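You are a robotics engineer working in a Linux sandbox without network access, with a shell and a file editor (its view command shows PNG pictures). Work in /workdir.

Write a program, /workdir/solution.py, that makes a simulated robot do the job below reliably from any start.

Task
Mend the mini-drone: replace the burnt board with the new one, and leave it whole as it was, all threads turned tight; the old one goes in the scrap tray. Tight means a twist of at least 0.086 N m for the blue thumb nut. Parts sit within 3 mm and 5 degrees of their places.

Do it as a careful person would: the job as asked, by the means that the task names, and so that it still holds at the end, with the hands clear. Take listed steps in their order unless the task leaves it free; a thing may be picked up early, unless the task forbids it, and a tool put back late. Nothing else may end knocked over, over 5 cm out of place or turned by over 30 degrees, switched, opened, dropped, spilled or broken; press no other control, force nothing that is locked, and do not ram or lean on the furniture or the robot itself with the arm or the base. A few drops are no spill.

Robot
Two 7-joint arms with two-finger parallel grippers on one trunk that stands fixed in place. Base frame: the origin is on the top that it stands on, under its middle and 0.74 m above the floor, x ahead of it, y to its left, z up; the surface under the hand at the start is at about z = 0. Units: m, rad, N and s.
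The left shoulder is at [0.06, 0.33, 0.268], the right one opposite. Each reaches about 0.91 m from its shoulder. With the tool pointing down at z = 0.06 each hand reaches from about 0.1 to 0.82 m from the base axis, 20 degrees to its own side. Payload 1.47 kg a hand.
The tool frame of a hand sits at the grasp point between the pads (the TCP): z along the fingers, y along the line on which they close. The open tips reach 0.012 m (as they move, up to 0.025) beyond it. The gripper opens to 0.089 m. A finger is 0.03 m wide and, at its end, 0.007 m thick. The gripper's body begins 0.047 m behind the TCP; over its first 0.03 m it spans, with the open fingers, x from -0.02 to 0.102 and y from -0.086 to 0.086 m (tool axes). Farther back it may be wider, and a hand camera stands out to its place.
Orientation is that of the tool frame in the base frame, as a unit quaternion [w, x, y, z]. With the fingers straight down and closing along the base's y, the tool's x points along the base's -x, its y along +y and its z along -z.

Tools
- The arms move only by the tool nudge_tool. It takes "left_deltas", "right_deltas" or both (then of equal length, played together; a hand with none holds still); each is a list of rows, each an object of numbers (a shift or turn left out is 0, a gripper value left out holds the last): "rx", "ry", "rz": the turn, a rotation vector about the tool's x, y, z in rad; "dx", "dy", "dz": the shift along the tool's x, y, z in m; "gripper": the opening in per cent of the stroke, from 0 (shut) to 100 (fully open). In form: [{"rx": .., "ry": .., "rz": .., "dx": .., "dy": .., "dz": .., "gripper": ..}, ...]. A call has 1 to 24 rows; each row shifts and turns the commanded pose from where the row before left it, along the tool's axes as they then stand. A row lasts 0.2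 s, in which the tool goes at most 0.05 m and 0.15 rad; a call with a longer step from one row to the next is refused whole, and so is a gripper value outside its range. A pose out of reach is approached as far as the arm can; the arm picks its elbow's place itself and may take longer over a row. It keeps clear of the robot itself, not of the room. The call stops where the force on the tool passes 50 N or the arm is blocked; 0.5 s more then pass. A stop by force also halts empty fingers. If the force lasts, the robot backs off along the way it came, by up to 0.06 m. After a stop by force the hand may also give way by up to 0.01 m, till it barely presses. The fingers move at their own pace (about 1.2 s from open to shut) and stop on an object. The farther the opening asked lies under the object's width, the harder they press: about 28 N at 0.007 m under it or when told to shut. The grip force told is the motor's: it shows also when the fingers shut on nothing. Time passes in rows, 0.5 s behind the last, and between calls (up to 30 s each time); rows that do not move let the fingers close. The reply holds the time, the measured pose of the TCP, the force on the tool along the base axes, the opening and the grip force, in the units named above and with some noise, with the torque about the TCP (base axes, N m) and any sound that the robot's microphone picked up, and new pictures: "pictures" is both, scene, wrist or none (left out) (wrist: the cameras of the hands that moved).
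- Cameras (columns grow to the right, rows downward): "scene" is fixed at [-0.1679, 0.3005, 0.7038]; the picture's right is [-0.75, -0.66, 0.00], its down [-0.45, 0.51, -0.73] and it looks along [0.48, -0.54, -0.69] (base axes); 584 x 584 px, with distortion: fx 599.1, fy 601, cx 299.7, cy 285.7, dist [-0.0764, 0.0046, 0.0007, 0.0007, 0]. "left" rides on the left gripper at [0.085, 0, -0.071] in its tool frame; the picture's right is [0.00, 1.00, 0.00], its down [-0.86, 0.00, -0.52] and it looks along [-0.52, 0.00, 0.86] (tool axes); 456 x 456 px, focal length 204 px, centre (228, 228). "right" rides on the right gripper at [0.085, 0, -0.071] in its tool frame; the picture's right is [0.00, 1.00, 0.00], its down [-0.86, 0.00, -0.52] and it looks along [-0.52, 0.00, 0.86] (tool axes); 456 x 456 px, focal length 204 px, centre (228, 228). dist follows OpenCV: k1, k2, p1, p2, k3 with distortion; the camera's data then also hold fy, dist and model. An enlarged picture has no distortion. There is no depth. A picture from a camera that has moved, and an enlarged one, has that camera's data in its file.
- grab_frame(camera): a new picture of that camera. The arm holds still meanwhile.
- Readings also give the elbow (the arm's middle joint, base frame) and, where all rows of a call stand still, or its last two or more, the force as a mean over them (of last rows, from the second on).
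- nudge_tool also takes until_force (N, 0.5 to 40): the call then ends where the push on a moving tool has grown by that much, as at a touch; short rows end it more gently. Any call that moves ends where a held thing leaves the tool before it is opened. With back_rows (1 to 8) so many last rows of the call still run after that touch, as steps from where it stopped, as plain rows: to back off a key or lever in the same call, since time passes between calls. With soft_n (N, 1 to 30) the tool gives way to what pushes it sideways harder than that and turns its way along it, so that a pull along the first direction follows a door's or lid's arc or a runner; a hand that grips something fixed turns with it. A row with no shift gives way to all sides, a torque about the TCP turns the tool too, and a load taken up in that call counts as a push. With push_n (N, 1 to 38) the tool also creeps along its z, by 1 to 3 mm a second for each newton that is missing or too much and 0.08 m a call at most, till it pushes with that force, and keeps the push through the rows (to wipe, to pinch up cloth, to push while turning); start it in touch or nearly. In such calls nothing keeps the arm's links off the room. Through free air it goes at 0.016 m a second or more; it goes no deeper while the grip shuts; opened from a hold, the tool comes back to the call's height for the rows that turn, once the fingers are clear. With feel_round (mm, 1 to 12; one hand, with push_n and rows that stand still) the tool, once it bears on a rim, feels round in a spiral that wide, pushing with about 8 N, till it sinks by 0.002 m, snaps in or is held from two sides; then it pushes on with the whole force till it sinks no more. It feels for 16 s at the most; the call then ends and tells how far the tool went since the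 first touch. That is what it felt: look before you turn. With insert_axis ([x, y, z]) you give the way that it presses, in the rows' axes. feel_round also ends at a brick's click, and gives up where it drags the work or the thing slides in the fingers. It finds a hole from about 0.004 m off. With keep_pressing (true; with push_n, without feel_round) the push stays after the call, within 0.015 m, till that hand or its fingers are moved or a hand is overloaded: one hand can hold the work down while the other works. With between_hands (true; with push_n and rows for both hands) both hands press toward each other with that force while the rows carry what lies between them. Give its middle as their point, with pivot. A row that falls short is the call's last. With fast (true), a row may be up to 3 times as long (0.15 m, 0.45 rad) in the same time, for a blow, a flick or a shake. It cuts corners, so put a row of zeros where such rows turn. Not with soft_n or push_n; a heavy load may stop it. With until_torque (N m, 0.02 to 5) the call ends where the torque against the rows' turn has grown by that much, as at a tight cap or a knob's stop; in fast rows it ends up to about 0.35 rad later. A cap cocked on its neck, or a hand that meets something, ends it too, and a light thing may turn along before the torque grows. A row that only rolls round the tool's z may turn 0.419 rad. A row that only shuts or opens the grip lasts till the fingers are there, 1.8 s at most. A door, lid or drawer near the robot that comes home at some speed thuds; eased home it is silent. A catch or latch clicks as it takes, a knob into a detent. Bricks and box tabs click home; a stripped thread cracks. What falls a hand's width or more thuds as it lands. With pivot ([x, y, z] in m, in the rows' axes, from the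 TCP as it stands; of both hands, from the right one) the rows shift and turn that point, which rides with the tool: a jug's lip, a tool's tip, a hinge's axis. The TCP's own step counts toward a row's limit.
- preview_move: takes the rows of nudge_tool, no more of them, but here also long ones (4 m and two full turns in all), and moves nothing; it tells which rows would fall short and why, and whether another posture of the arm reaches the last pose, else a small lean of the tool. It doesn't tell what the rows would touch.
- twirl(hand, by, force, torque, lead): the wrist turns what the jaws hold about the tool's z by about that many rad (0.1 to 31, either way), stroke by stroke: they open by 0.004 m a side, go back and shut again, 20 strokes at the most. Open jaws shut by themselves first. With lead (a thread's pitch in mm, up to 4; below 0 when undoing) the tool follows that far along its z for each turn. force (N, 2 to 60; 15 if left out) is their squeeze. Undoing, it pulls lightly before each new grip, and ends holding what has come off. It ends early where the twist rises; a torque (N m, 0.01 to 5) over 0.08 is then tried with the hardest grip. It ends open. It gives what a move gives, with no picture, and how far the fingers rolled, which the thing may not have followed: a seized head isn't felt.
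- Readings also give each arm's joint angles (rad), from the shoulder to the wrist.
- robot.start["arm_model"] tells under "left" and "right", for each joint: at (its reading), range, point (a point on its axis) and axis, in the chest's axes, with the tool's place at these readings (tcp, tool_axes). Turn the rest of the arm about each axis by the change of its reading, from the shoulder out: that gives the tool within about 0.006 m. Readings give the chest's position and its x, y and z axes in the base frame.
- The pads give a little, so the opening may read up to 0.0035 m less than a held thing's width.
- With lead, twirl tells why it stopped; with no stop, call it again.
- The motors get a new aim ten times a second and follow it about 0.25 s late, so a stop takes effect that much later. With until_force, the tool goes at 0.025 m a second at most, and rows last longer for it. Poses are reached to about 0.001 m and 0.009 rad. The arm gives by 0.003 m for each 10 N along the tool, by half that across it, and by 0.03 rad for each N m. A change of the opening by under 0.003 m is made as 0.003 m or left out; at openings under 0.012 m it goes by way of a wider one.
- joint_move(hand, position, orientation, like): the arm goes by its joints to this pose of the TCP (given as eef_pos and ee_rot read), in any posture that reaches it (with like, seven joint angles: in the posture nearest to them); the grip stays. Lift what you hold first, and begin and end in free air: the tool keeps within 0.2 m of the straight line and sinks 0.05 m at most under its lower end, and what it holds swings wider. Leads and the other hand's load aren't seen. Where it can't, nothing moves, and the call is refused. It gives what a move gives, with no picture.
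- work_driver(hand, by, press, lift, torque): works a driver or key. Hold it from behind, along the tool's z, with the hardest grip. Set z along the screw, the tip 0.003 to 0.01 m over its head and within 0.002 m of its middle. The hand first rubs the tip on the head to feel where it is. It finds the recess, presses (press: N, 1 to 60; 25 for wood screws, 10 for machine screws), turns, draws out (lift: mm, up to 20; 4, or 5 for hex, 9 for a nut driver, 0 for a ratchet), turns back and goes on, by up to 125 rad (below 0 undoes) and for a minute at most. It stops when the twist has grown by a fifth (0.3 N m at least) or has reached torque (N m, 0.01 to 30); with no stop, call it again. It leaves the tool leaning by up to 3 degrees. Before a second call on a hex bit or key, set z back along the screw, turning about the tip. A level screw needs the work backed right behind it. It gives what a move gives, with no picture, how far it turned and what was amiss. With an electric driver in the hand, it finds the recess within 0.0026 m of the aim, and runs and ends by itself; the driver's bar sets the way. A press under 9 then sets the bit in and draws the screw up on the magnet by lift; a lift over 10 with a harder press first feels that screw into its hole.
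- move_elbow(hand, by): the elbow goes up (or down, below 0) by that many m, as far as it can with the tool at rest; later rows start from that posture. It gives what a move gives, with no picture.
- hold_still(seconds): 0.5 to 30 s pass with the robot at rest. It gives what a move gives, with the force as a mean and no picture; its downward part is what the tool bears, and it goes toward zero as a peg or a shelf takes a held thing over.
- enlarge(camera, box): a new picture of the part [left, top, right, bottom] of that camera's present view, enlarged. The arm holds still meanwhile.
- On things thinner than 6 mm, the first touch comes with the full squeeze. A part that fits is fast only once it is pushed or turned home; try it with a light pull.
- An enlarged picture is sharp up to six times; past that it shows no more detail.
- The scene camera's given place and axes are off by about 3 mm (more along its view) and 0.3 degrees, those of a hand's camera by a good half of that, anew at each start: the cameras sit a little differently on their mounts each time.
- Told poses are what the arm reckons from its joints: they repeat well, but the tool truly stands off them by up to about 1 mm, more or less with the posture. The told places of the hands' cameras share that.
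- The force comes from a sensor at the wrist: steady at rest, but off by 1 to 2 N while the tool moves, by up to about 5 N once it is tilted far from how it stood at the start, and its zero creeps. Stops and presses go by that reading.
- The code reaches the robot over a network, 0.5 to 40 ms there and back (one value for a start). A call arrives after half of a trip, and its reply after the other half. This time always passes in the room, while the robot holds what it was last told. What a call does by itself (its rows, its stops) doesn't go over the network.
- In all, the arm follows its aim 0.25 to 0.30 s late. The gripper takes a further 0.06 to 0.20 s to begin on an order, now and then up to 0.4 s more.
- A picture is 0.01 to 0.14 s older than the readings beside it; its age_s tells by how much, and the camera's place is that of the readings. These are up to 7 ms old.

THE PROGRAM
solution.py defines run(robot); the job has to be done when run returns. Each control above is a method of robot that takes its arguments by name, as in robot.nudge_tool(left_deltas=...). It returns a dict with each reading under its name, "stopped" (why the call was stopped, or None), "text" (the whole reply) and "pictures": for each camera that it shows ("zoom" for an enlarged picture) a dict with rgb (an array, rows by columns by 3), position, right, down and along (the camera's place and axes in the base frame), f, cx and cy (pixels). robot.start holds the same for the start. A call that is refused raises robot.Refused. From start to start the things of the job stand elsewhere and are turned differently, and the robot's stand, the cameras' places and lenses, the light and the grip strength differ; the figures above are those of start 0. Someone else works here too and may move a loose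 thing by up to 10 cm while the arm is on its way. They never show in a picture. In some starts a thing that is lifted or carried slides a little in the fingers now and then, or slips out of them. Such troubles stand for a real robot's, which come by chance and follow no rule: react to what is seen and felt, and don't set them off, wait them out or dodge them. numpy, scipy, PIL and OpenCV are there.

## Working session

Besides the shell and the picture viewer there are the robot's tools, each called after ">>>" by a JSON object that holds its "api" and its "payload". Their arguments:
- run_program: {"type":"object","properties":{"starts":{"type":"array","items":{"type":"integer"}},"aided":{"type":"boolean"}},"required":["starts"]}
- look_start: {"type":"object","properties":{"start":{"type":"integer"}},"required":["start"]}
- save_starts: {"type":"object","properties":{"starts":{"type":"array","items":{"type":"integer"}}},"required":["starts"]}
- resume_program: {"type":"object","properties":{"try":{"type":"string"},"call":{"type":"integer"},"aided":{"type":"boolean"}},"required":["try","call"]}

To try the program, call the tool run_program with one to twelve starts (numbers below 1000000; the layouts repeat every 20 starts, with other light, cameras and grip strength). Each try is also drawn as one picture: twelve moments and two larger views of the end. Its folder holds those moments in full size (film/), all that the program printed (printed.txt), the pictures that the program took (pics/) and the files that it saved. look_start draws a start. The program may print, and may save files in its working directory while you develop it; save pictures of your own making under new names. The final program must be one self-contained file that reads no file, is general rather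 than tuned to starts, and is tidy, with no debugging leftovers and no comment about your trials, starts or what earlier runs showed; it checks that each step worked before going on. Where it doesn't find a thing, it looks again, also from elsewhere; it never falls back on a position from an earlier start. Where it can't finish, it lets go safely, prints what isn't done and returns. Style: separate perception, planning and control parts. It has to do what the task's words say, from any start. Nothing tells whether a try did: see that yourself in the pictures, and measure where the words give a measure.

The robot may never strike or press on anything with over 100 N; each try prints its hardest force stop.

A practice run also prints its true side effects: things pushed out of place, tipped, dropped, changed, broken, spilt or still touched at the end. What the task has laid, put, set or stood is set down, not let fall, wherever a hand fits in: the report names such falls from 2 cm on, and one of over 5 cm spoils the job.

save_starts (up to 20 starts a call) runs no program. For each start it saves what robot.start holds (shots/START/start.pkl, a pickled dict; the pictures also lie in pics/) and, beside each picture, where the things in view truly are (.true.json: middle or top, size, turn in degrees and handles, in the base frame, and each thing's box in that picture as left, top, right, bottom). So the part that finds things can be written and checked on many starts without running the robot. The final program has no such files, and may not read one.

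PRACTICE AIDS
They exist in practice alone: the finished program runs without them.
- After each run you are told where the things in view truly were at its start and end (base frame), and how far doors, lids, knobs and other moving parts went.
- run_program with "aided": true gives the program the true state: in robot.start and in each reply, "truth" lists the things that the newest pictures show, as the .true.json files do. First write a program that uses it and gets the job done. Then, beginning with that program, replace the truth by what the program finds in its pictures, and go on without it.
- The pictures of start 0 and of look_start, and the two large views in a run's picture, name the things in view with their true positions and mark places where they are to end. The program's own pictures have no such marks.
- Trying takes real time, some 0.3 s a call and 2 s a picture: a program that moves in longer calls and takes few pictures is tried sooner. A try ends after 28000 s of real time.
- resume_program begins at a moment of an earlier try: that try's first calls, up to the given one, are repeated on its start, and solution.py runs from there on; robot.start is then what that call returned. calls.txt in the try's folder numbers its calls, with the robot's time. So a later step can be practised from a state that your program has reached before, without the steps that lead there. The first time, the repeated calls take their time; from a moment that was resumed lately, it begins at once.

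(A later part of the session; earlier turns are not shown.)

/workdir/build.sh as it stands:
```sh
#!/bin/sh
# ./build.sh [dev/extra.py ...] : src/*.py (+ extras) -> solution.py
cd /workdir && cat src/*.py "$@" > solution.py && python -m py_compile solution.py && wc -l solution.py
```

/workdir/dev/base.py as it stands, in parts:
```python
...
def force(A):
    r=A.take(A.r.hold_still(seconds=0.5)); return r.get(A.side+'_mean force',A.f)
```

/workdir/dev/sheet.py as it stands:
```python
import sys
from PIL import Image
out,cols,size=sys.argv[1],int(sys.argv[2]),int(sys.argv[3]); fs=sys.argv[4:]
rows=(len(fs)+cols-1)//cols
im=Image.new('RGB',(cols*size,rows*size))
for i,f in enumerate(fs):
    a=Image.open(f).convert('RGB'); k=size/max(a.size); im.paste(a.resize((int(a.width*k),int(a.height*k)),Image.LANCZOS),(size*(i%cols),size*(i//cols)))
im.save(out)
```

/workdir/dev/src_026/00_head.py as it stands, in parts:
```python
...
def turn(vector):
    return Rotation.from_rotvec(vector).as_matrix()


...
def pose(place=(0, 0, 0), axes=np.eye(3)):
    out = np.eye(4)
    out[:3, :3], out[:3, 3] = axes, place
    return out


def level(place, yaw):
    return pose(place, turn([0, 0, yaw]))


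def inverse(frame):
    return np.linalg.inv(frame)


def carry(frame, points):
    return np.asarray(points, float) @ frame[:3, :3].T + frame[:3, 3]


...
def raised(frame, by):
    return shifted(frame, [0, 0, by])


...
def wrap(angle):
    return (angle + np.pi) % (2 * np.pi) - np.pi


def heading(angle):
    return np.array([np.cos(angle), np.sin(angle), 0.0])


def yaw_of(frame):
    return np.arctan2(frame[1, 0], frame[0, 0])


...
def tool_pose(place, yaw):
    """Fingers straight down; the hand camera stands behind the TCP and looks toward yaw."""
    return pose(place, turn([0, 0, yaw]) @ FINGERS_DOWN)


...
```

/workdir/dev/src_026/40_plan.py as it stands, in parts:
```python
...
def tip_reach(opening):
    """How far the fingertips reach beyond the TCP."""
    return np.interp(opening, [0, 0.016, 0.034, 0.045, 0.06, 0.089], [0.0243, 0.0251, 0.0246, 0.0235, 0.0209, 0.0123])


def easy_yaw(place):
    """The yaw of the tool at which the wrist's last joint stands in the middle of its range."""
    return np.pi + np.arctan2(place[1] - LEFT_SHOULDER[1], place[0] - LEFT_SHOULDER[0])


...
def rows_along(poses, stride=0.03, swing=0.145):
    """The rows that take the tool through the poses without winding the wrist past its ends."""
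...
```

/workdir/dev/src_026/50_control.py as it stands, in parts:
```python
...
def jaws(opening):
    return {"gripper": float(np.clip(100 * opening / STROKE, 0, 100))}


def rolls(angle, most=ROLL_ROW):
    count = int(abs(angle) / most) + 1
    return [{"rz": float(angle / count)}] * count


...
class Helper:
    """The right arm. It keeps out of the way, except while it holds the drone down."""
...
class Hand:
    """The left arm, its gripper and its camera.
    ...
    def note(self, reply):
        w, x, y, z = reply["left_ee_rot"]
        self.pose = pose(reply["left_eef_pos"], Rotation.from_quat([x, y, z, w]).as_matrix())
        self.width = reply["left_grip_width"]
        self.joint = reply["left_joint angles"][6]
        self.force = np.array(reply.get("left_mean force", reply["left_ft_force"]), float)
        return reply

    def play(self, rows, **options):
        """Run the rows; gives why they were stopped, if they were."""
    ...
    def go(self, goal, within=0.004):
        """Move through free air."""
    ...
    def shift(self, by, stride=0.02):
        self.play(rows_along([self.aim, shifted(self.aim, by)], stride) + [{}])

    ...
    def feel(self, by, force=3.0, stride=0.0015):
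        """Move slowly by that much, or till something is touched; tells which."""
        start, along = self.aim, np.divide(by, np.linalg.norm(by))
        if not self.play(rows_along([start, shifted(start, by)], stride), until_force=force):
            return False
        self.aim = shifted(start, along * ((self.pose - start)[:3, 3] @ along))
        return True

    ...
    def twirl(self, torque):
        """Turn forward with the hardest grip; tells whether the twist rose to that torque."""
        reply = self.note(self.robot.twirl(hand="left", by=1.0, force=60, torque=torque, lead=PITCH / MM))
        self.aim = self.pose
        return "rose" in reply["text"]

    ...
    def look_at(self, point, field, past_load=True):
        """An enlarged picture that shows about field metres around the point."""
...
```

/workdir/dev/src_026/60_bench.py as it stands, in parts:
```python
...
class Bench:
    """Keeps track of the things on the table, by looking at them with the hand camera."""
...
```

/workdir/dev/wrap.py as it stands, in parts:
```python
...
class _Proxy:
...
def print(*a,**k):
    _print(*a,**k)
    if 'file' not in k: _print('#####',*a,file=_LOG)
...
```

```bash
cd /workdir; cat > dev/x9.py <<'EOF'

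def run(robot):
    robot=_Proxy(robot); hand=Hand(robot); helper=Helper(robot); bench=Bench(hand)
    def truth():
        r=robot.grab_frame(camera='left')
        return [(np.round(np.array(t['centre'])*1e3).astype(int).tolist(),t['yaw'],t['tilt']) for t in r['truth'] if t['name'] in('ducted frame','burnt board')]
    def show(tag):
        r=robot.hold_still(seconds=0.6); hand.note(r)
        print(tag,np.round(hand.pose[:3,3]*1e3,1),'w',hand.width,r['left_grasp_force'],'F',hand.force.round(1),truth())
    at=hand.pose.copy()   # shut on the board
    hand.play([jaws(0.046)]); hand.shift([0,0,0.06])
    nose=heading(np.radians(-178.4))
    centre=np.array([*at[:2,3],0])+nose*(0.0069+0.0023)
    yaw=np.radians(-178.4)+np.pi/2
    if abs(wrap(yaw-easy_yaw(centre)))>np.pi/2: yaw+=np.pi
    tool=tool_pose(centre+[0,0,0.033+0.004+tip_reach(0.052)],yaw)
    hand.go(raised(tool,0.05)); hand.play([jaws(0.0545)])
    hand.go(raised(tool,0.027)); show('above')
    hand.look_at(carry(hand.pose,[0,0,0.03]),0.1)
    print(hand.feel([0,0,-0.027],force=3)); show('down')
    hand.look_at(carry(hand.pose,[0,0,0.02]),0.1)
    hand.play([jaws(0)]); show('shut')
    hand.look_at(carry(hand.pose,[0,0,0.02]),0.1)
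    hand.play([{}]*10); show('later')
    hand.play([jaws(0.0535)]); show('open')
    hand.shift([0,0,0.05]); show('up')
    hand.look_at(carry(hand.pose,[0,0,0.07]),0.1)
EOF
./build.sh dev/wrap.py dev/x9.py
```

```text
1953 solution.py
```

>>> {"api": "resume_program", "payload": {"try": "027_start103", "call": 177, "aided": true}}

```text
start 103: the program ran to its end; ended at 329 s after 28 calls; force stops 0; side effects: none; picture: runs/033_start103/film.png
truly, at the start (base frame, m): ducted frame middle [0.237, -0.117, 0.03], turned -91.0 degrees; new board middle [0.202, 0.12, 0.013], turned 38.0 degrees; drone canopy middle [0.238, -0.117, 0.043], turned -91.0 degrees; blue thumb nut middle [0.207, -0.117, 0.059], turned -91.0 degrees; blue thumb nut middle [0.269, -0.118, 0.059], turned -91.0 degrees; burnt board middle [0.238, -0.117, 0.038], turned -91.0 degrees; scrap tray top [0.23, -0.3, 0.004], turned -93.0 degrees; mini-drone leaflet middle [0.509, -0.219, 0.133], turned -77.0 degrees; lithium cell middle [0.381, 0.193, 0.041], turned -90.0 degrees; lithium cell middle [0.329, 0.193, 0.041], turned -90.0 degrees; scrap tray middle [0.23, -0.3, 0.011], turned -93.0 degrees; lithium cell middle [0.381, 0.245, 0.041], turned -90.0 degrees; lithium cell middle [0.329, 0.245, 0.041], turned -90.0 degrees; spares pad middle [0.217, 0.087, 0.004], turned -102.0 degrees; cell stand middle [0.355, 0.245, 0.009], turned -90.0 degrees; lithium cell middle [0.381, 0.297, 0.041], turned -90.0 degrees
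truly, at the end (base frame, m): ducted frame middle [0.257, -0.115, 0.03], turned -88.0 degrees; new board middle [0.202, 0.12, 0.013], turned 38.0 degrees; drone canopy middle [0.322, 0.037, 0.01], turned -118.0 degrees; blue thumb nut middle [0.338, -0.24, 0.006], turned 15.0 degrees; blue thumb nut middle [0.42, 0.056, 0.006], turned 72.0 degrees; burnt board middle [0.26, -0.115, 0.038], turned -88.0 degrees; scrap tray top [0.23, -0.3, 0.004], turned -93.0 degrees; scrap tray middle [0.23, -0.3, 0.011], turned -93.0 degrees; spares pad middle [0.217, 0.087, 0.004], turned -102.0 degrees; mini-drone leaflet middle [0.509, -0.219, 0.133], turned -77.0 degrees; lithium cell middle [0.329, 0.193, 0.041], turned -90.0 degrees; red socket cap middle [0.243, 0.21, 0.014], turned -90.0 degrees; brass thumb nut middle [0.187, 0.21, 0.012], turned 90.0 degrees; lithium cell middle [0.381, 0.193, 0.041], turned -90.0 degrees; small parts board middle [0.215, 0.245, 0.01], turned -90.0 degrees; lithium cell middle [0.329, 0.245, 0.041], turned -90.0 degrees
above [ 226.9 -115.4   86. ] w 0.0545 0.1 F [-0.7 -0.4 -0.4] [([232, -115, 30], -88.0, 0), ([236, -115, 38], -88.0, 0)]
True
down [ 227.1 -115.6   74.6] w 0.0545 0.1 F [-0.6  0.   0.1] [([233, -116, 30], -88.0, 0), ([236, -115, 38], -88.0, 0)]
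shut [ 226.7 -115.1   74.8] w 0.0036 25.8 F [-0.9  0.4 -0.1] [([257, -115, 30], -88.0, 0), ([260, -115, 38], -88.0, 0)]
later [ 226.7 -115.1   74.8] w 0.0036 25.7 F [-0.8  0.5 -0.1] [([257, -115, 30], -88.0, 0), ([260, -115, 38], -88.0, 0)]
open [ 226.7 -115.2   74.8] w 0.0531 0.1 F [-0.6 -0.1 -0.2] [([257, -115, 30], -88.0, 0), ([260, -115, 38], -88.0, 0)]
up [ 226.7 -115.2  124.4] w 0.0531 0.0 F [-0.7 -0.1 -0.4] [([257, -115, 30], -88.0, 0), ([260, -115, 38], -88.0, 0)]
```

```bash
cd /workdir/runs/033_start103/pics; python /workdir/dev/sheet.py /workdir/view/s.png 4 456 $(ls *zoom.png | tail -4)
```

```text
(no output)
```

View /workdir/view/s.png

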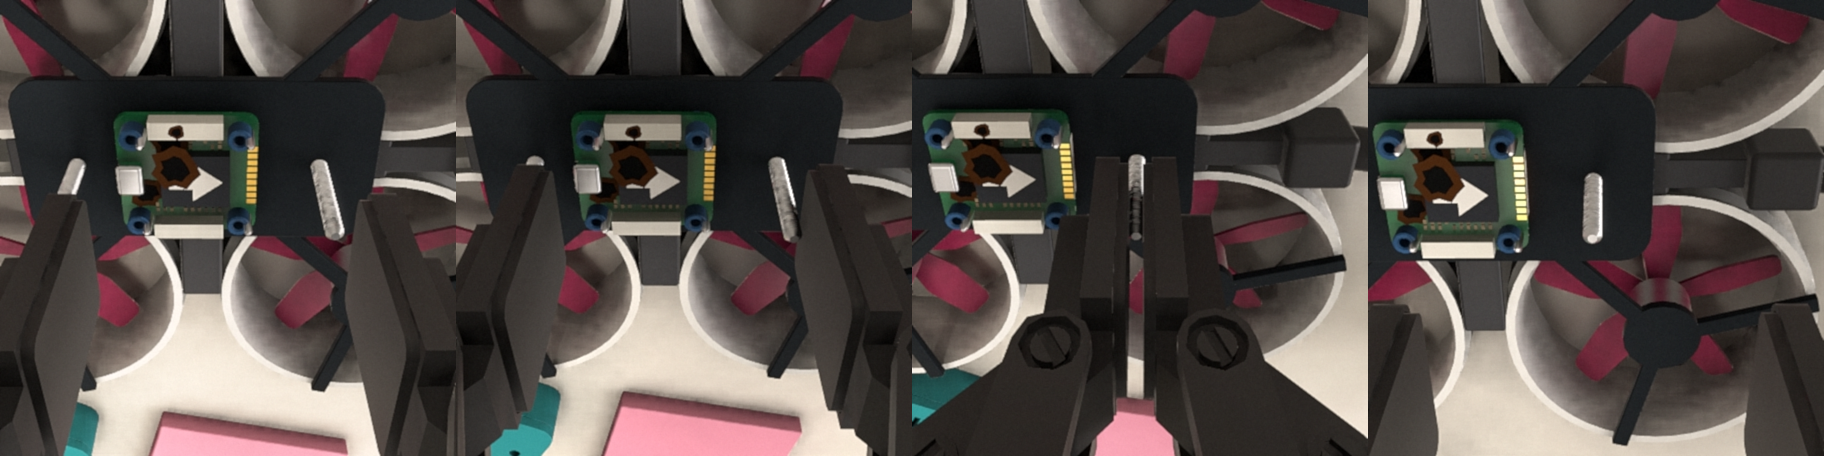

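```bash
cd /workdir; cat > dev/x9.py <<'EOF'

def run(robot):
    robot=_Proxy(robot); hand=Hand(robot); helper=Helper(robot); bench=Bench(hand)
    def truth():
        r=robot.grab_frame(camera='left')
        return [(np.round(np.array(t['centre'])*1e3).astype(int).tolist(),t['yaw'],t['tilt']) for t in r['truth'] if t['name'] in('ducted frame','burnt board')]
    def show(tag):
        r=robot.hold_still(seconds=0.6); hand.note(r)
        print(tag,np.round(hand.pose[:3,3]*1e3,1),'w',hand.width,r['left_grasp_force'],'F',hand.force.round(1),truth())
    at=hand.pose.copy()   # shut on the board
    hand.play([jaws(0.046)]); hand.shift([0,0,0.06])
    board=level([*at[:2,3],0.033],np.radians(-178.4))
    stud,corner=np.array([0.0333,0,0]),np.array([-0.0127,0.0127,0])
    line=(stud-corner)/np.linalg.norm(stud-corner); out=np.cross([0,0,1],line)
    centre=carry(board,(stud+corner)/2+0.006*out-0.002*line)
    yaw=yaw_of(board)+np.arctan2(line[1],line[0])+np.pi/2
    if abs(wrap(yaw-easy_yaw(centre)))>np.pi/2: yaw+=np.pi
    tool=tool_pose(centre+[0,0,0.002+tip_reach(0.056)],yaw)
    hand.go(raised(tool,0.05)); hand.play([jaws(0.064)])
    hand.go(raised(tool,0.027)); show('above')
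    hand.look_at(carry(hand.pose,[0,0,0.03]),0.1)
    print(hand.feel([0,0,-0.027],force=3)); show('down')
    hand.look_at(carry(hand.pose,[0,0,0.02]),0.1)
    if hand.pose[2,3]-tool[2,3]>0.003: return
    hand.play([jaws(0)]); show('shut')
    hand.look_at(carry(hand.pose,[0,0,0.02]),0.1)
    hand.play([{}]*10); show('later')
    hand.play([jaws(0.064)]); show('open')
    hand.shift([0,0,0.05]); show('up')
    hand.look_at(carry(hand.pose,[0,0,0.07]),0.08)
EOF
./build.sh dev/wrap.py dev/x9.py
```

```text
1956 solution.py
```

>>> {"api": "resume_program", "payload": {"try": "027_start103", "call": 177, "aided": true}}

```text
start 103: the program ran to its end; ended at 334 s after 28 calls; force stops 0; side effects: none; picture: runs/034_start103/film.png
truly, at the start (base frame, m): ducted frame middle [0.237, -0.117, 0.03], turned -91.0 degrees; new board middle [0.202, 0.12, 0.013], turned 38.0 degrees; drone canopy middle [0.238, -0.117, 0.043], turned -91.0 degrees; blue thumb nut middle [0.207, -0.117, 0.059], turned -91.0 degrees; blue thumb nut middle [0.269, -0.118, 0.059], turned -91.0 degrees; burnt board middle [0.238, -0.117, 0.038], turned -91.0 degrees; scrap tray top [0.23, -0.3, 0.004], turned -93.0 degrees; mini-drone leaflet middle [0.509, -0.219, 0.133], turned -77.0 degrees; lithium cell middle [0.381, 0.193, 0.041], turned -90.0 degrees; lithium cell middle [0.329, 0.193, 0.041], turned -90.0 degrees; scrap tray middle [0.23, -0.3, 0.011], turned -93.0 degrees; lithium cell middle [0.381, 0.245, 0.041], turned -90.0 degrees; lithium cell middle [0.329, 0.245, 0.041], turned -90.0 degrees; spares pad middle [0.217, 0.087, 0.004], turned -102.0 degrees; cell stand middle [0.355, 0.245, 0.009], turned -90.0 degrees; lithium cell middle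 [0.381, 0.297, 0.041], turned -90.0 degrees
truly, at the end (base frame, m): ducted frame middle [0.233, -0.115, 0.03], turned -89.0 degrees; new board middle [0.202, 0.12, 0.013], turned 38.0 degrees; drone canopy middle [0.322, 0.037, 0.01], turned -118.0 degrees; blue thumb nut middle [0.338, -0.24, 0.006], turned 15.0 degrees; blue thumb nut middle [0.42, 0.056, 0.006], turned 72.0 degrees; burnt board middle [0.236, -0.115, 0.038], turned -89.0 degrees; scrap tray top [0.23, -0.3, 0.004], turned -93.0 degrees; scrap tray middle [0.23, -0.3, 0.011], turned -93.0 degrees; spares pad middle [0.217, 0.087, 0.004], turned -102.0 degrees; mini-drone leaflet middle [0.509, -0.219, 0.133], turned -77.0 degrees; lithium cell middle [0.329, 0.193, 0.041], turned -90.0 degrees; red socket cap middle [0.243, 0.21, 0.014], turned -90.0 degrees; brass thumb nut middle [0.187, 0.21, 0.012], turned 90.0 degrees; lithium cell middle [0.381, 0.193, 0.041], turned -90.0 degrees; small parts board middle [0.215, 0.245, 0.01], turned -90.0 degrees; cell stand middle [0.355, 0.245, 0.009], turned -90.0 degrees
above [ 226.  -128.    83.3] w 0.0644 0.0 F [-0.6  0.  -0.3] [([232, -115, 30], -88.0, 0), ([236, -115, 38], -88.0, 0)]
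False
down [ 226.2 -127.9   56.5] w 0.0644 0.0 F [-0.5 -0.2  0.1] [([232, -115, 30], -88.0, 0), ([236, -115, 38], -88.0, 0)]
shut [ 226.  -127.9   56.6] w 0.0548 28.1 F [-0.5  0.  -0.3] [([233, -115, 30], -89.0, 0), ([236, -115, 38], -89.0, 0)]
later [ 226.  -127.9   56.5] w 0.0548 28.1 F [-0.6  0.1 -0.4] [([233, -115, 30], -89.0, 0), ([236, -115, 38], -89.0, 0)]
open [ 226.  -127.8   56.5] w 0.064 0.0 F [-0.8 -0.1 -0.4] [([233, -115, 30], -89.0, 0), ([236, -115, 38], -89.0, 0)]
up [ 226.2 -128.   106.1] w 0.064 0.1 F [-0.7 -0.1 -0.3] [([233, -115, 30], -89.0, 0), ([236, -115, 38], -89.0, 0)]
```

```bash
cd /workdir/runs/034_start103/pics; python /workdir/dev/sheet.py /workdir/view/s.png 4 456 $(ls *zoom.png | tail -4); grep -n "" ../calls.txt | tail -16
```

```text
190:190 318.9 s grab_frame
191:191 318.9 s enlarge
192:192 324.6 s nudge_tool
193:193 325.7 s hold_still
194:194 325.7 s grab_frame
195:195 325.7 s enlarge
196:196 328.3 s nudge_tool
197:197 329.5 s hold_still
198:198 329.5 s grab_frame
199:199 330.7 s nudge_tool
200:200 331.8 s hold_still
201:201 331.8 s grab_frame
202:202 333.2 s nudge_tool
203:203 334.3 s hold_still
204:204 334.4 s grab_frame
205:205 334.4 s enlarge
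```

View /workdir/view/s.png

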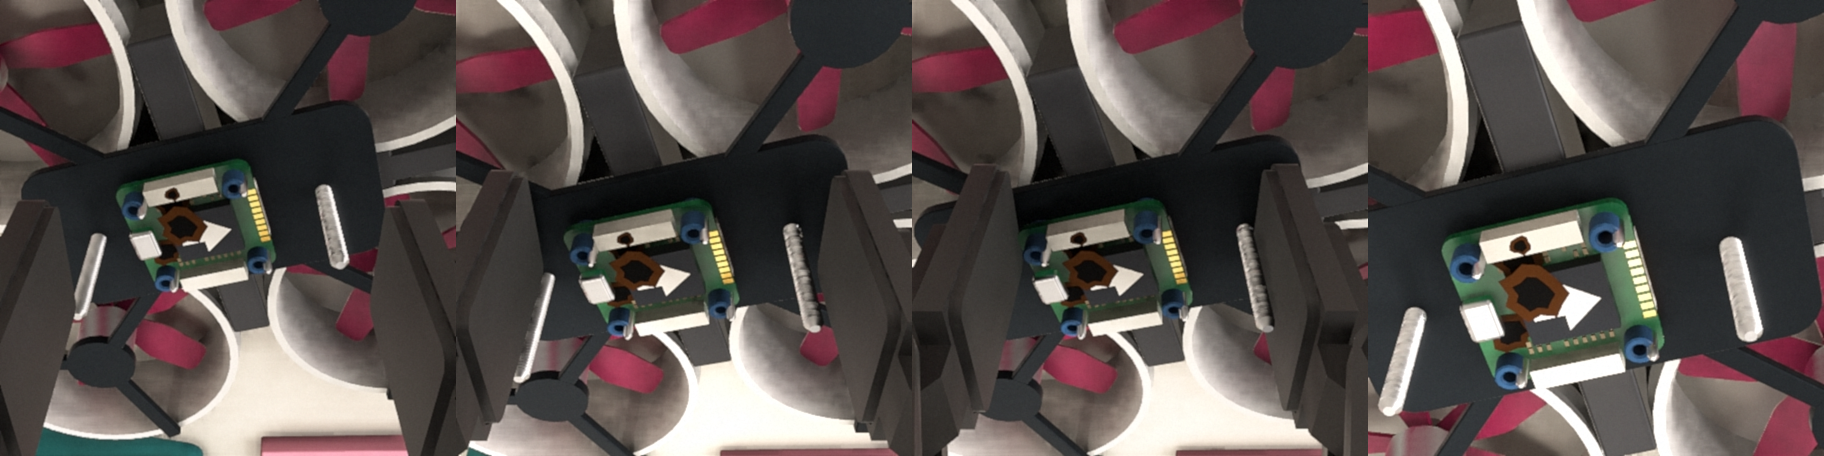

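```bash
cd /workdir; cat > dev/x9.py <<'EOF'

def run(robot):
    robot=_Proxy(robot); hand=Hand(robot); helper=Helper(robot); bench=Bench(hand)
    def truth():
        r=robot.grab_frame(camera='left')
        return [(np.round(np.array(t['centre'])*1e3).astype(int).tolist(),t['yaw'],t['tilt']) for t in r['truth'] if t['name'] in('ducted frame','burnt board')]
    def show(tag):
        r=robot.hold_still(seconds=0.6); hand.note(r)
        print(tag,np.round(hand.pose[:3,3]*1e3,1),'w',hand.width,r['left_grasp_force'],'F',hand.force.round(1),truth())
    show('start')
    for by in (0.1,-0.1):
        r=robot.twirl(hand='left',by=by,force=60); hand.note(r); hand.aim=hand.pose
        print(r['text'].split('\n')[-1][:300]); show('twirled')
        hand.look_at(carry(hand.pose,[0,0,0.02]),0.08)
EOF
./build.sh dev/wrap.py dev/x9.py
```

```text
1940 solution.py
```

>>> {"api": "resume_program", "payload": {"try": "034_start103", "call": 198, "aided": true}}

```text
start 103: the program ran to its end; ended at 338 s after 12 calls; force stops 0; side effects: whoop frame is still touched; whoop burnt is still touched; picture: runs/035_start103/film.png
truly, at the start (base frame, m): ducted frame middle [0.237, -0.117, 0.03], turned -91.0 degrees; new board middle [0.202, 0.12, 0.013], turned 38.0 degrees; drone canopy middle [0.238, -0.117, 0.043], turned -91.0 degrees; blue thumb nut middle [0.207, -0.117, 0.059], turned -91.0 degrees; blue thumb nut middle [0.269, -0.118, 0.059], turned -91.0 degrees; burnt board middle [0.238, -0.117, 0.038], turned -91.0 degrees; scrap tray top [0.23, -0.3, 0.004], turned -93.0 degrees; mini-drone leaflet middle [0.509, -0.219, 0.133], turned -77.0 degrees; lithium cell middle [0.381, 0.193, 0.041], turned -90.0 degrees; lithium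 cell middle [0.329, 0.193, 0.041], turned -90.0 degrees; scrap tray middle [0.23, -0.3, 0.011], turned -93.0 degrees; lithium cell middle [0.381, 0.245, 0.041], turned -90.0 degrees; lithium cell middle [0.329, 0.245, 0.041], turned -90.0 degrees; spares pad middle [0.217, 0.087, 0.004], turned -102.0 degrees; cell stand middle [0.355, 0.245, 0.009], turned -90.0 degrees; lithium cell middle [0.381, 0.297, 0.041], turned -90.0 degrees
truly, at the end (base frame, m): ducted frame middle [0.233, -0.115, 0.03], turned -89.0 degrees; new board middle [0.202, 0.12, 0.013], turned 38.0 degrees; drone canopy middle [0.322, 0.037, 0.01], turned -118.0 degrees; blue thumb nut middle [0.42, 0.056, 0.006], turned 72.0 degrees; burnt board middle [0.236, -0.115, 0.038], turned -89.0 degrees; scrap tray top [0.23, -0.3, 0.004], turned -93.0 degrees; scrap tray middle [0.23, -0.3, 0.011], turned -93.0 degrees; spares pad middle [0.217, 0.087, 0.004], turned -102.0 degrees; mini-drone leaflet middle [0.509, -0.219, 0.133], turned -77.0 degrees; lithium cell middle [0.329, 0.193, 0.041], turned -90.0 degrees; red socket cap middle [0.243, 0.21, 0.014], turned -90.0 degrees; brass thumb nut middle [0.187, 0.21, 0.012], turned 90.0 degrees; lithium cell middle [0.381, 0.193, 0.041], turned -90.0 degrees; small parts board middle [0.215, 0.245, 0.01], turned -90.0 degrees; cell stand middle [0.355, 0.245, 0.009], turned -90.0 degrees
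start [ 226.2 -127.8   56.5] w 0.0548 28.1 F [-0.8 -0.  -0.4] [([233, -115, 30], -89.0, 0), ([236, -115, 38], -89.0, 0)]
stopped: the jaws are shut, and hold nothing
twirled [ 226.2 -127.8   56.5] w 0.0548 27.5 F [-0.6  0.1 -0.2] [([233, -115, 30], -89.0, 0), ([236, -115, 38], -89.0, 0)]
stopped: the jaws are shut, and hold nothing
twirled [ 226.2 -127.8   56.5] w 0.0548 27.7 F [-0.8  0.1 -0.4] [([233, -115, 30], -89.0, 0), ([236, -115, 38], -89.0, 0)]
```

>>> {"api": "resume_program", "payload": {"try": "034_start103", "call": 191, "aided": true}}

```text
start 103: the program ran to its end; ended at 335 s after 12 calls; force stops 0; side effects: whoop frame is still touched; whoop burnt is still touched; picture: runs/036_start103/film.png
truly, at the start (base frame, m): ducted frame middle [0.237, -0.117, 0.03], turned -91.0 degrees; new board middle [0.202, 0.12, 0.013], turned 38.0 degrees; drone canopy middle [0.238, -0.117, 0.043], turned -91.0 degrees; blue thumb nut middle [0.207, -0.117, 0.059], turned -91.0 degrees; blue thumb nut middle [0.269, -0.118, 0.059], turned -91.0 degrees; burnt board middle [0.238, -0.117, 0.038], turned -91.0 degrees; scrap tray top [0.23, -0.3, 0.004], turned -93.0 degrees; mini-drone leaflet middle [0.509, -0.219, 0.133], turned -77.0 degrees; lithium cell middle [0.381, 0.193, 0.041], turned -90.0 degrees; lithium cell middle [0.329, 0.193, 0.041], turned -90.0 degrees; scrap tray middle [0.23, -0.3, 0.011], turned -93.0 degrees; lithium cell middle [0.381, 0.245, 0.041], turned -90.0 degrees; lithium cell middle [0.329, 0.245, 0.041], turned -90.0 degrees; spares pad middle [0.217, 0.087, 0.004], turned -102.0 degrees; cell stand middle [0.355, 0.245, 0.009], turned -90.0 degrees; lithium cell middle [0.381, 0.297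, 0.041], turned -90.0 degrees
truly, at the end (base frame, m): ducted frame middle [0.233, -0.115, 0.03], turned -89.0 degrees; new board middle [0.202, 0.12, 0.013], turned 38.0 degrees; drone canopy middle [0.322, 0.037, 0.01], turned -118.0 degrees; blue thumb nut middle [0.42, 0.056, 0.006], turned 72.0 degrees; burnt board middle [0.237, -0.115, 0.038], turned -89.0 degrees; scrap tray top [0.23, -0.3, 0.004], turned -93.0 degrees; scrap tray middle [0.23, -0.3, 0.011], turned -93.0 degrees; spares pad middle [0.217, 0.087, 0.004], turned -102.0 degrees; mini-drone leaflet middle [0.509, -0.219, 0.133], turned -77.0 degrees; lithium cell middle [0.329, 0.193, 0.041], turned -90.0 degrees; red socket cap middle [0.243, 0.21, 0.014], turned -90.0 degrees; brass thumb nut middle [0.187, 0.21, 0.012], turned 90.0 degrees; lithium cell middle [0.381, 0.193, 0.041], turned -90.0 degrees; small parts board middle [0.215, 0.245, 0.01], turned -90.0 degrees; cell stand middle [0.355, 0.245, 0.009], turned -90.0 degrees
start [ 226.4 -127.9   56.5] w 0.0644 0.1 F [-0.5 -0.2  0. ] [([232, -115, 30], -88.0, 0), ([236, -115, 38], -88.0, 0)]
stopped: the jaws are shut, and hold nothing
twirled [ 226.2 -127.9   56.5] w 0.0548 27.5 F [-0.8  0.2 -0.3] [([233, -115, 30], -89.0, 0), ([236, -115, 38], -89.0, 0)]
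stopped: the jaws are shut, and hold nothing
twirled [ 226.2 -127.8   56.6] w 0.0548 27.7 F [-0.7  0.1 -0.3] [([233, -115, 30], -89.0, 0), ([236, -115, 38], -89.0, 0)]
```

```bash
cd /workdir; cat > dev/x9.py <<'EOF'

def run(robot):
    robot=_Proxy(robot); hand=Hand(robot); helper=Helper(robot); bench=Bench(hand)
    def truth():
        r=robot.grab_frame(camera='left')
        return [(np.round(np.array(t['centre'])*1e3).astype(int).tolist(),t['yaw'],t['tilt']) for t in r['truth'] if t['name'] in('ducted frame','burnt board')]
    def show(tag):
        r=robot.hold_still(seconds=0.5); hand.note(r)
        print(tag,np.round(hand.pose[:3,3]*1e3,1),'F',hand.force.round(1),r['left_ft_torque'],r['right_ft_force'],truth())
    robot.nudge_tool(right_deltas=[{}]*6,push_n=25,keep_pressing=True,insert_axis=[0.6051864057360395, -0.0, 0.7960837985490559])
    show('shut')
    f0=hand.force[2]
    base=hand.aim.copy(); centre=pose([0,0,0.021]); up=0.0
    for k in range(22):
        pull=f0-hand.force[2]
        up+=np.clip((7-pull)*0.0005,-0.001,0.002)
        A=0.08
        poses=[hand.aim]+[raised(base,up)@centre@pose(axes=turn(A*heading(a)))@inverse(centre) for a in np.arange(9)*np.pi/4]+[raised(base,up)]
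        s=hand.play(rows_along(poses))
        show(f'c{k} {up*1e3:.1f} {s or ""}')
        if up>0.022: break
    hand.look_at(carry(hand.pose,[0,0,0.02]),0.07)
EOF
./build.sh dev/wrap.py dev/x9.py
```

```text
1948 solution.py
```

>>> {"api": "resume_program", "payload": {"try": "029_start103", "call": 203, "aided": true}}

```text
start 103: the program ran to its end; ended at 404 s after 48 calls; force stops 0; side effects: whoop frame is still touched; picture: runs/037_start103/film.png
truly, at the start (base frame, m): ducted frame middle [0.237, -0.117, 0.03], turned -91.0 degrees; new board middle [0.202, 0.12, 0.013], turned 38.0 degrees; drone canopy middle [0.238, -0.117, 0.043], turned -91.0 degrees; blue thumb nut middle [0.207, -0.117, 0.059], turned -91.0 degrees; blue thumb nut middle [0.269, -0.118, 0.059], turned -91.0 degrees; burnt board middle [0.238, -0.117, 0.038], turned -91.0 degrees; scrap tray top [0.23, -0.3, 0.004], turned -93.0 degrees; mini-drone leaflet middle [0.509, -0.219, 0.133], turned -77.0 degrees; lithium cell middle [0.381, 0.193, 0.041], turned -90.0 degrees; lithium cell middle [0.329, 0.193, 0.041], turned -90.0 degrees; scrap tray middle [0.23, -0.3, 0.011], turned -93.0 degrees; lithium cell middle [0.381, 0.245, 0.041], turned -90.0 degrees; lithium cell middle [0.329, 0.245, 0.041], turned -90.0 degrees; spares pad middle [0.217, 0.087, 0.004], turned -102.0 degrees; cell stand middle [0.355, 0.245, 0.009], turned -90.0 degrees; lithium cell middle [0.381, 0.297, 0.041], turned -90.0 degrees
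truly, at the end (base frame, m): ducted frame middle [0.233, -0.116, 0.03], turned -87.0 degrees; new board middle [0.202, 0.12, 0.013], turned 38.0 degrees; drone canopy middle [0.322, 0.037, 0.01], turned -118.0 degrees; blue thumb nut middle [0.338, -0.24, 0.006], turned 15.0 degrees; blue thumb nut middle [0.42, 0.056, 0.006], turned 72.0 degrees; burnt board middle [0.237, -0.116, 0.038], turned -87.0 degrees; scrap tray top [0.23, -0.3, 0.004], turned -93.0 degrees; scrap tray middle [0.23, -0.3, 0.011], turned -93.0 degrees; mini-drone leaflet middle [0.509, -0.219, 0.133], turned -77.0 degrees; spares pad middle [0.217, 0.087, 0.004], turned -102.0 degrees; lithium cell middle [0.329, 0.193, 0.041], turned -90.0 degrees; red socket cap middle [0.243, 0.21, 0.014], turned -90.0 degrees; brass thumb nut middle [0.187, 0.21, 0.012], turned 90.0 degrees; lithium cell middle [0.381, 0.193, 0.041], turned -90.0 degrees; small parts board middle [0.215, 0.245, 0.01], turned -90.0 degrees; cell stand middle [0.355, 0.245, 0.009], turned -90.0 degrees
shut [ 235.1 -115.2   58.9] F [-0.8  0.9 -0.3] [0.14, -0.04, 0.04] [-3.2, 0.6, 25.2] [([233, -115, 30], -88.0, 0), ([236, -115, 38], -88.0, 0)]
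c0 2.0  [ 235.6 -114.9   59.7] F [ 1.5 -2.6 -3.7] [0.23, 0.05, 0.11] [-3.2, 1.7, 24.9] [([233, -115, 30], -89.0, 0), ([236, -115, 38], -89.0, 0)]
c1 3.8  [ 235.8 -114.7   60.9] F [ 2.4 -3.8 -6.7] [0.18, 0.15, 0.14] [-3.2, 2.1, 24.8] [([233, -115, 31], -89.0, 0), ([237, -115, 38], -89.0, 0)]
c2 4.1  [ 235.5 -114.4   61.2] F [ 2.7 -2.3 -5.8] [0.19, 0.03, 0.16] [-3.4, 2.4, 24.8] [([233, -115, 31], -88.0, 0), ([237, -114, 38], -88.0, 0)]
c3 4.8  [ 235.3 -114.8   62.5] F [ 2.7 -1.7 -6.2] [0.21, 0.05, 0.2] [-3.6, 2.1, 24.7] [([233, -115, 31], -89.0, 0), ([237, -115, 38], -89.0, 0)]
c4 5.3 stopped in row 10 (left hand): the held thing left the tool; the commanded pose is now the measured one [ 233.4 -117.6   66.7] F [-1.2 -0.5  0.6] [0.02, -0.06, -0.01] [-3.2, -1.4, 23.6] [([233, -116, 30], -87.0, 0), ([236, -116, 38], -87.0, 0)]
c5 7.3  [ 235.6 -115.1   66.5] F [-0.5 -0.2 -0.4] [0.03, -0.06, 0.0] [-4.1, -0.6, 24.4] [([233, -116, 30], -87.0, 0), ([236, -116, 38], -87.0, 0)]
c6 9.3  [ 235.8 -114.9   69.2] F [-0.5 -0.4 -0.4] [0.07, -0.08, 0.0] [-4.3, -0.2, 24.4] [([233, -116, 30], -87.0, 0), ([236, -116, 38], -87.0, 0)]
c7 11.3  [ 235.7 -115.    71.2] F [-0.6 -0.3 -0.3] [0.07, -0.09, 0.01] [-4.2, -0.2, 24.4] [([233, -116, 30], -87.0, 0), ([236, -116, 38], -87.0, 0)]
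c8 13.3  [ 235.5 -114.7   73.5] F [-0.7 -0.2 -0.3] [0.05, -0.07, 0.0] [-4.4, -0.2, 24.1] [([233, -116, 30], -87.0, 0), ([236, -116, 38], -87.0, 0)]
c9 15.3  [ 235.3 -114.6   76. ] F [-0.4 -0.4 -0.4] [0.04, -0.04, 0.01] [-4.6, -0.2, 24.4] [([233, -116, 30], -87.0, 0), ([237, -116, 38], -87.0, 0)]
c10 17.3  [ 235.7 -114.9   78. ] F [-0.6 -0.4 -0.4] [0.05, -0.08, 0.02] [-4.7, -0.4, 24.2] [([233, -116, 30], -87.0, 0), ([237, -116, 38], -87.0, 0)]
c11 19.3  [ 235.2 -115.    79.8] F [-0.6 -0.4 -0.5] [0.07, -0.09, 0.01] [-4.7, -0.5, 24.1] [([233, -116, 30], -87.0, 0), ([237, -116, 38], -87.0, 0)]
c12 21.3  [ 235.4 -114.8   82.3] F [-0.6 -0.4 -0.4] [0.06, -0.08, 0.02] [-4.8, -0.8, 24.0] [([233, -116, 30], -87.0, 0), ([237, -116, 38], -87.0, 0)]
c13 23.3  [ 235.6 -115.1   84.3] F [-0.6 -0.3 -0.3] [0.07, -0.1, 0.01] [-4.6, -0.2, 23.9] [([233, -116, 30], -87.0, 0), ([237, -116, 38], -87.0, 0)]
```

```bash
cd /workdir; cat > dev/x9.py <<'EOF'

def run(robot):
    robot=_Proxy(robot); hand=Hand(robot); helper=Helper(robot); bench=Bench(hand)
    def truth():
        r=robot.grab_frame(camera='left')
        return [(np.round(np.array(t['centre'])*1e3).astype(int).tolist(),t['yaw'],t['tilt']) for t in r['truth'] if t['name'] in('ducted frame','burnt board')]
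    def show(tag):
        r=robot.hold_still(seconds=0.5); hand.note(r)
        print(tag,np.round(hand.pose[:3,3]*1e3,1),hand.width,'F',hand.force.round(1),r['left_ft_torque'],r['right_ft_force'],truth())
    robot.nudge_tool(right_deltas=[{}]*6,push_n=30,keep_pressing=True,insert_axis=[0.6051864057360395, -0.0, 0.7960837985490559])
    show('shut')
    for A in (0.08,0.16,0.24):
        for s in (1,-1):
            hand.play(rolls(s*A,0.04)); show(f'{s*A}')
            hand.look_at(carry(hand.pose,[0,0,0.02]),0.07)
            hand.play(rolls(-s*A,0.04))
    show('end')
    hand.play([jaws(0.046)]); show('open')
    hand.look_at(carry(hand.pose,[0,0,0.02]),0.07)
EOF
./build.sh dev/wrap.py dev/x9.py
```

```text
1945 solution.py
```

>>> {"api": "resume_program", "payload": {"try": "029_start103", "call": 203, "aided": true}}

```text
start 103: the program ran to its end; ended at 384 s after 41 calls; force stops 0; side effects: whoop frame is still touched; picture: runs/038_start103/film.png
truly, at the start (base frame, m): ducted frame middle [0.237, -0.117, 0.03], turned -91.0 degrees; new board middle [0.202, 0.12, 0.013], turned 38.0 degrees; drone canopy middle [0.238, -0.117, 0.043], turned -91.0 degrees; blue thumb nut middle [0.207, -0.117, 0.059], turned -91.0 degrees; blue thumb nut middle [0.269, -0.118, 0.059], turned -91.0 degrees; burnt board middle [0.238, -0.117, 0.038], turned -91.0 degrees; scrap tray top [0.23, -0.3, 0.004], turned -93.0 degrees; mini-drone leaflet middle [0.509, -0.219, 0.133], turned -77.0 degrees; lithium cell middle [0.381, 0.193, 0.041], turned -90.0 degrees; lithium cell middle [0.329, 0.193, 0.041], turned -90.0 degrees; scrap tray middle [0.23, -0.3, 0.011], turned -93.0 degrees; lithium cell middle [0.381, 0.245, 0.041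], turned -90.0 degrees; lithium cell middle [0.329, 0.245, 0.041], turned -90.0 degrees; spares pad middle [0.217, 0.087, 0.004], turned -102.0 degrees; cell stand middle [0.355, 0.245, 0.009], turned -90.0 degrees; lithium cell middle [0.381, 0.297, 0.041], turned -90.0 degrees
truly, at the end (base frame, m): ducted frame middle [0.246, -0.117, 0.03], turned -90.0 degrees; new board middle [0.202, 0.12, 0.013], turned 38.0 degrees; drone canopy middle [0.322, 0.037, 0.01], turned -118.0 degrees; blue thumb nut middle [0.338, -0.24, 0.006], turned 15.0 degrees; blue thumb nut middle [0.42, 0.056, 0.006], turned 72.0 degrees; burnt board middle [0.249, -0.117, 0.038], turned -90.0 degrees; scrap tray top [0.23, -0.3, 0.004], turned -93.0 degrees; scrap tray middle [0.23, -0.3, 0.011], turned -93.0 degrees; mini-drone leaflet middle [0.509, -0.219, 0.133], turned -77.0 degrees; spares pad middle [0.217, 0.087, 0.004], turned -102.0 degrees; lithium cell middle [0.329, 0.193, 0.041], turned -90.0 degrees; red socket cap middle [0.243, 0.21, 0.014], turned -90.0 degrees; brass thumb nut middle [0.187, 0.21, 0.012], turned 90.0 degrees; lithium cell middle [0.381, 0.193, 0.041], turned -90.0 degrees; small parts board middle [0.215, 0.245, 0.01], turned -90.0 degrees; cell stand middle [0.355, 0.245, 0.009], turned -90.0 degrees
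shut [ 235.1 -115.2   58.9] 0.0343 F [-0.8  0.8 -0.3] [0.15, -0.04, 0.03] [-4.5, 2.4, 30.1] [([233, -115, 30], -88.0, 0), ([236, -115, 38], -88.0, 0)]
0.08 [ 239.2 -113.7   59.2] 0.0343 F [ 4.6  2.2 -0.3] [0.08, -0.09, 0.87] [-6.4, 1.1, 29.8] [([237, -114, 30], -91.0, 0), ([240, -114, 38], -91.0, 0)]
-0.08 [ 235.1 -116.7   59.1] 0.0343 F [-0.7 -3.6 -0.2] [-0.11, -0.26, -0.2] [-7.0, 0.9, 29.1] [([233, -117, 30], -85.0, 0), ([236, -117, 38], -85.0, 0)]
0.16 [ 242.1 -112.1   58.9] 0.0373 F [ 7.7  1.8 -0.4] [0.13, -0.29, 1.04] [-10.8, 0.9, 28.1] [([241, -113, 30], -90.0, 0), ([245, -113, 38], -90.0, 0)]
-0.16 [ 235.4 -118.6   59.5] 0.0343 F [ 1.5 -8.  -0.4] [0.01, -0.23, -0.49] [-4.5, 7.8, 28.2] [([236, -119, 31], -81.0, 0), ([240, -118, 38], -81.0, 0)]
0.24 [ 240.7 -113.2   58.8] 0.0396 F [ 7.   1.2 -0.6] [0.13, -0.25, 0.87] [-5.5, 5.9, 26.2] [([245, -114, 30], -87.0, 0), ([249, -114, 38], -87.0, 0)]
-0.24 [ 230.7 -121.    59.4] 0.0363 F [ -2.1 -10.8  -0.6] [-0.19, 0.02, -0.91] [-0.2, 11.1, 16.2] [([241, -119, 30], -83.0, 0), ([244, -119, 38], -83.0, 0)]
end [ 235.1 -116.5   59.4] 0.0343 F [ 1.4 -3.7 -0.3] [-0.14, -0.29, -0.09] [0.2, 2.8, 13.9] [([246, -117, 30], -90.0, 0), ([249, -117, 38], -90.0, 0)]
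open [ 234.9 -115.3   59. ] 0.0465 F [-0.5 -0.2 -0.5] [0.05, -0.03, 0.01] [-0.5, 3.1, 16.3] [([246, -117, 30], -90.0, 0), ([249, -117, 38], -90.0, 0)]
```

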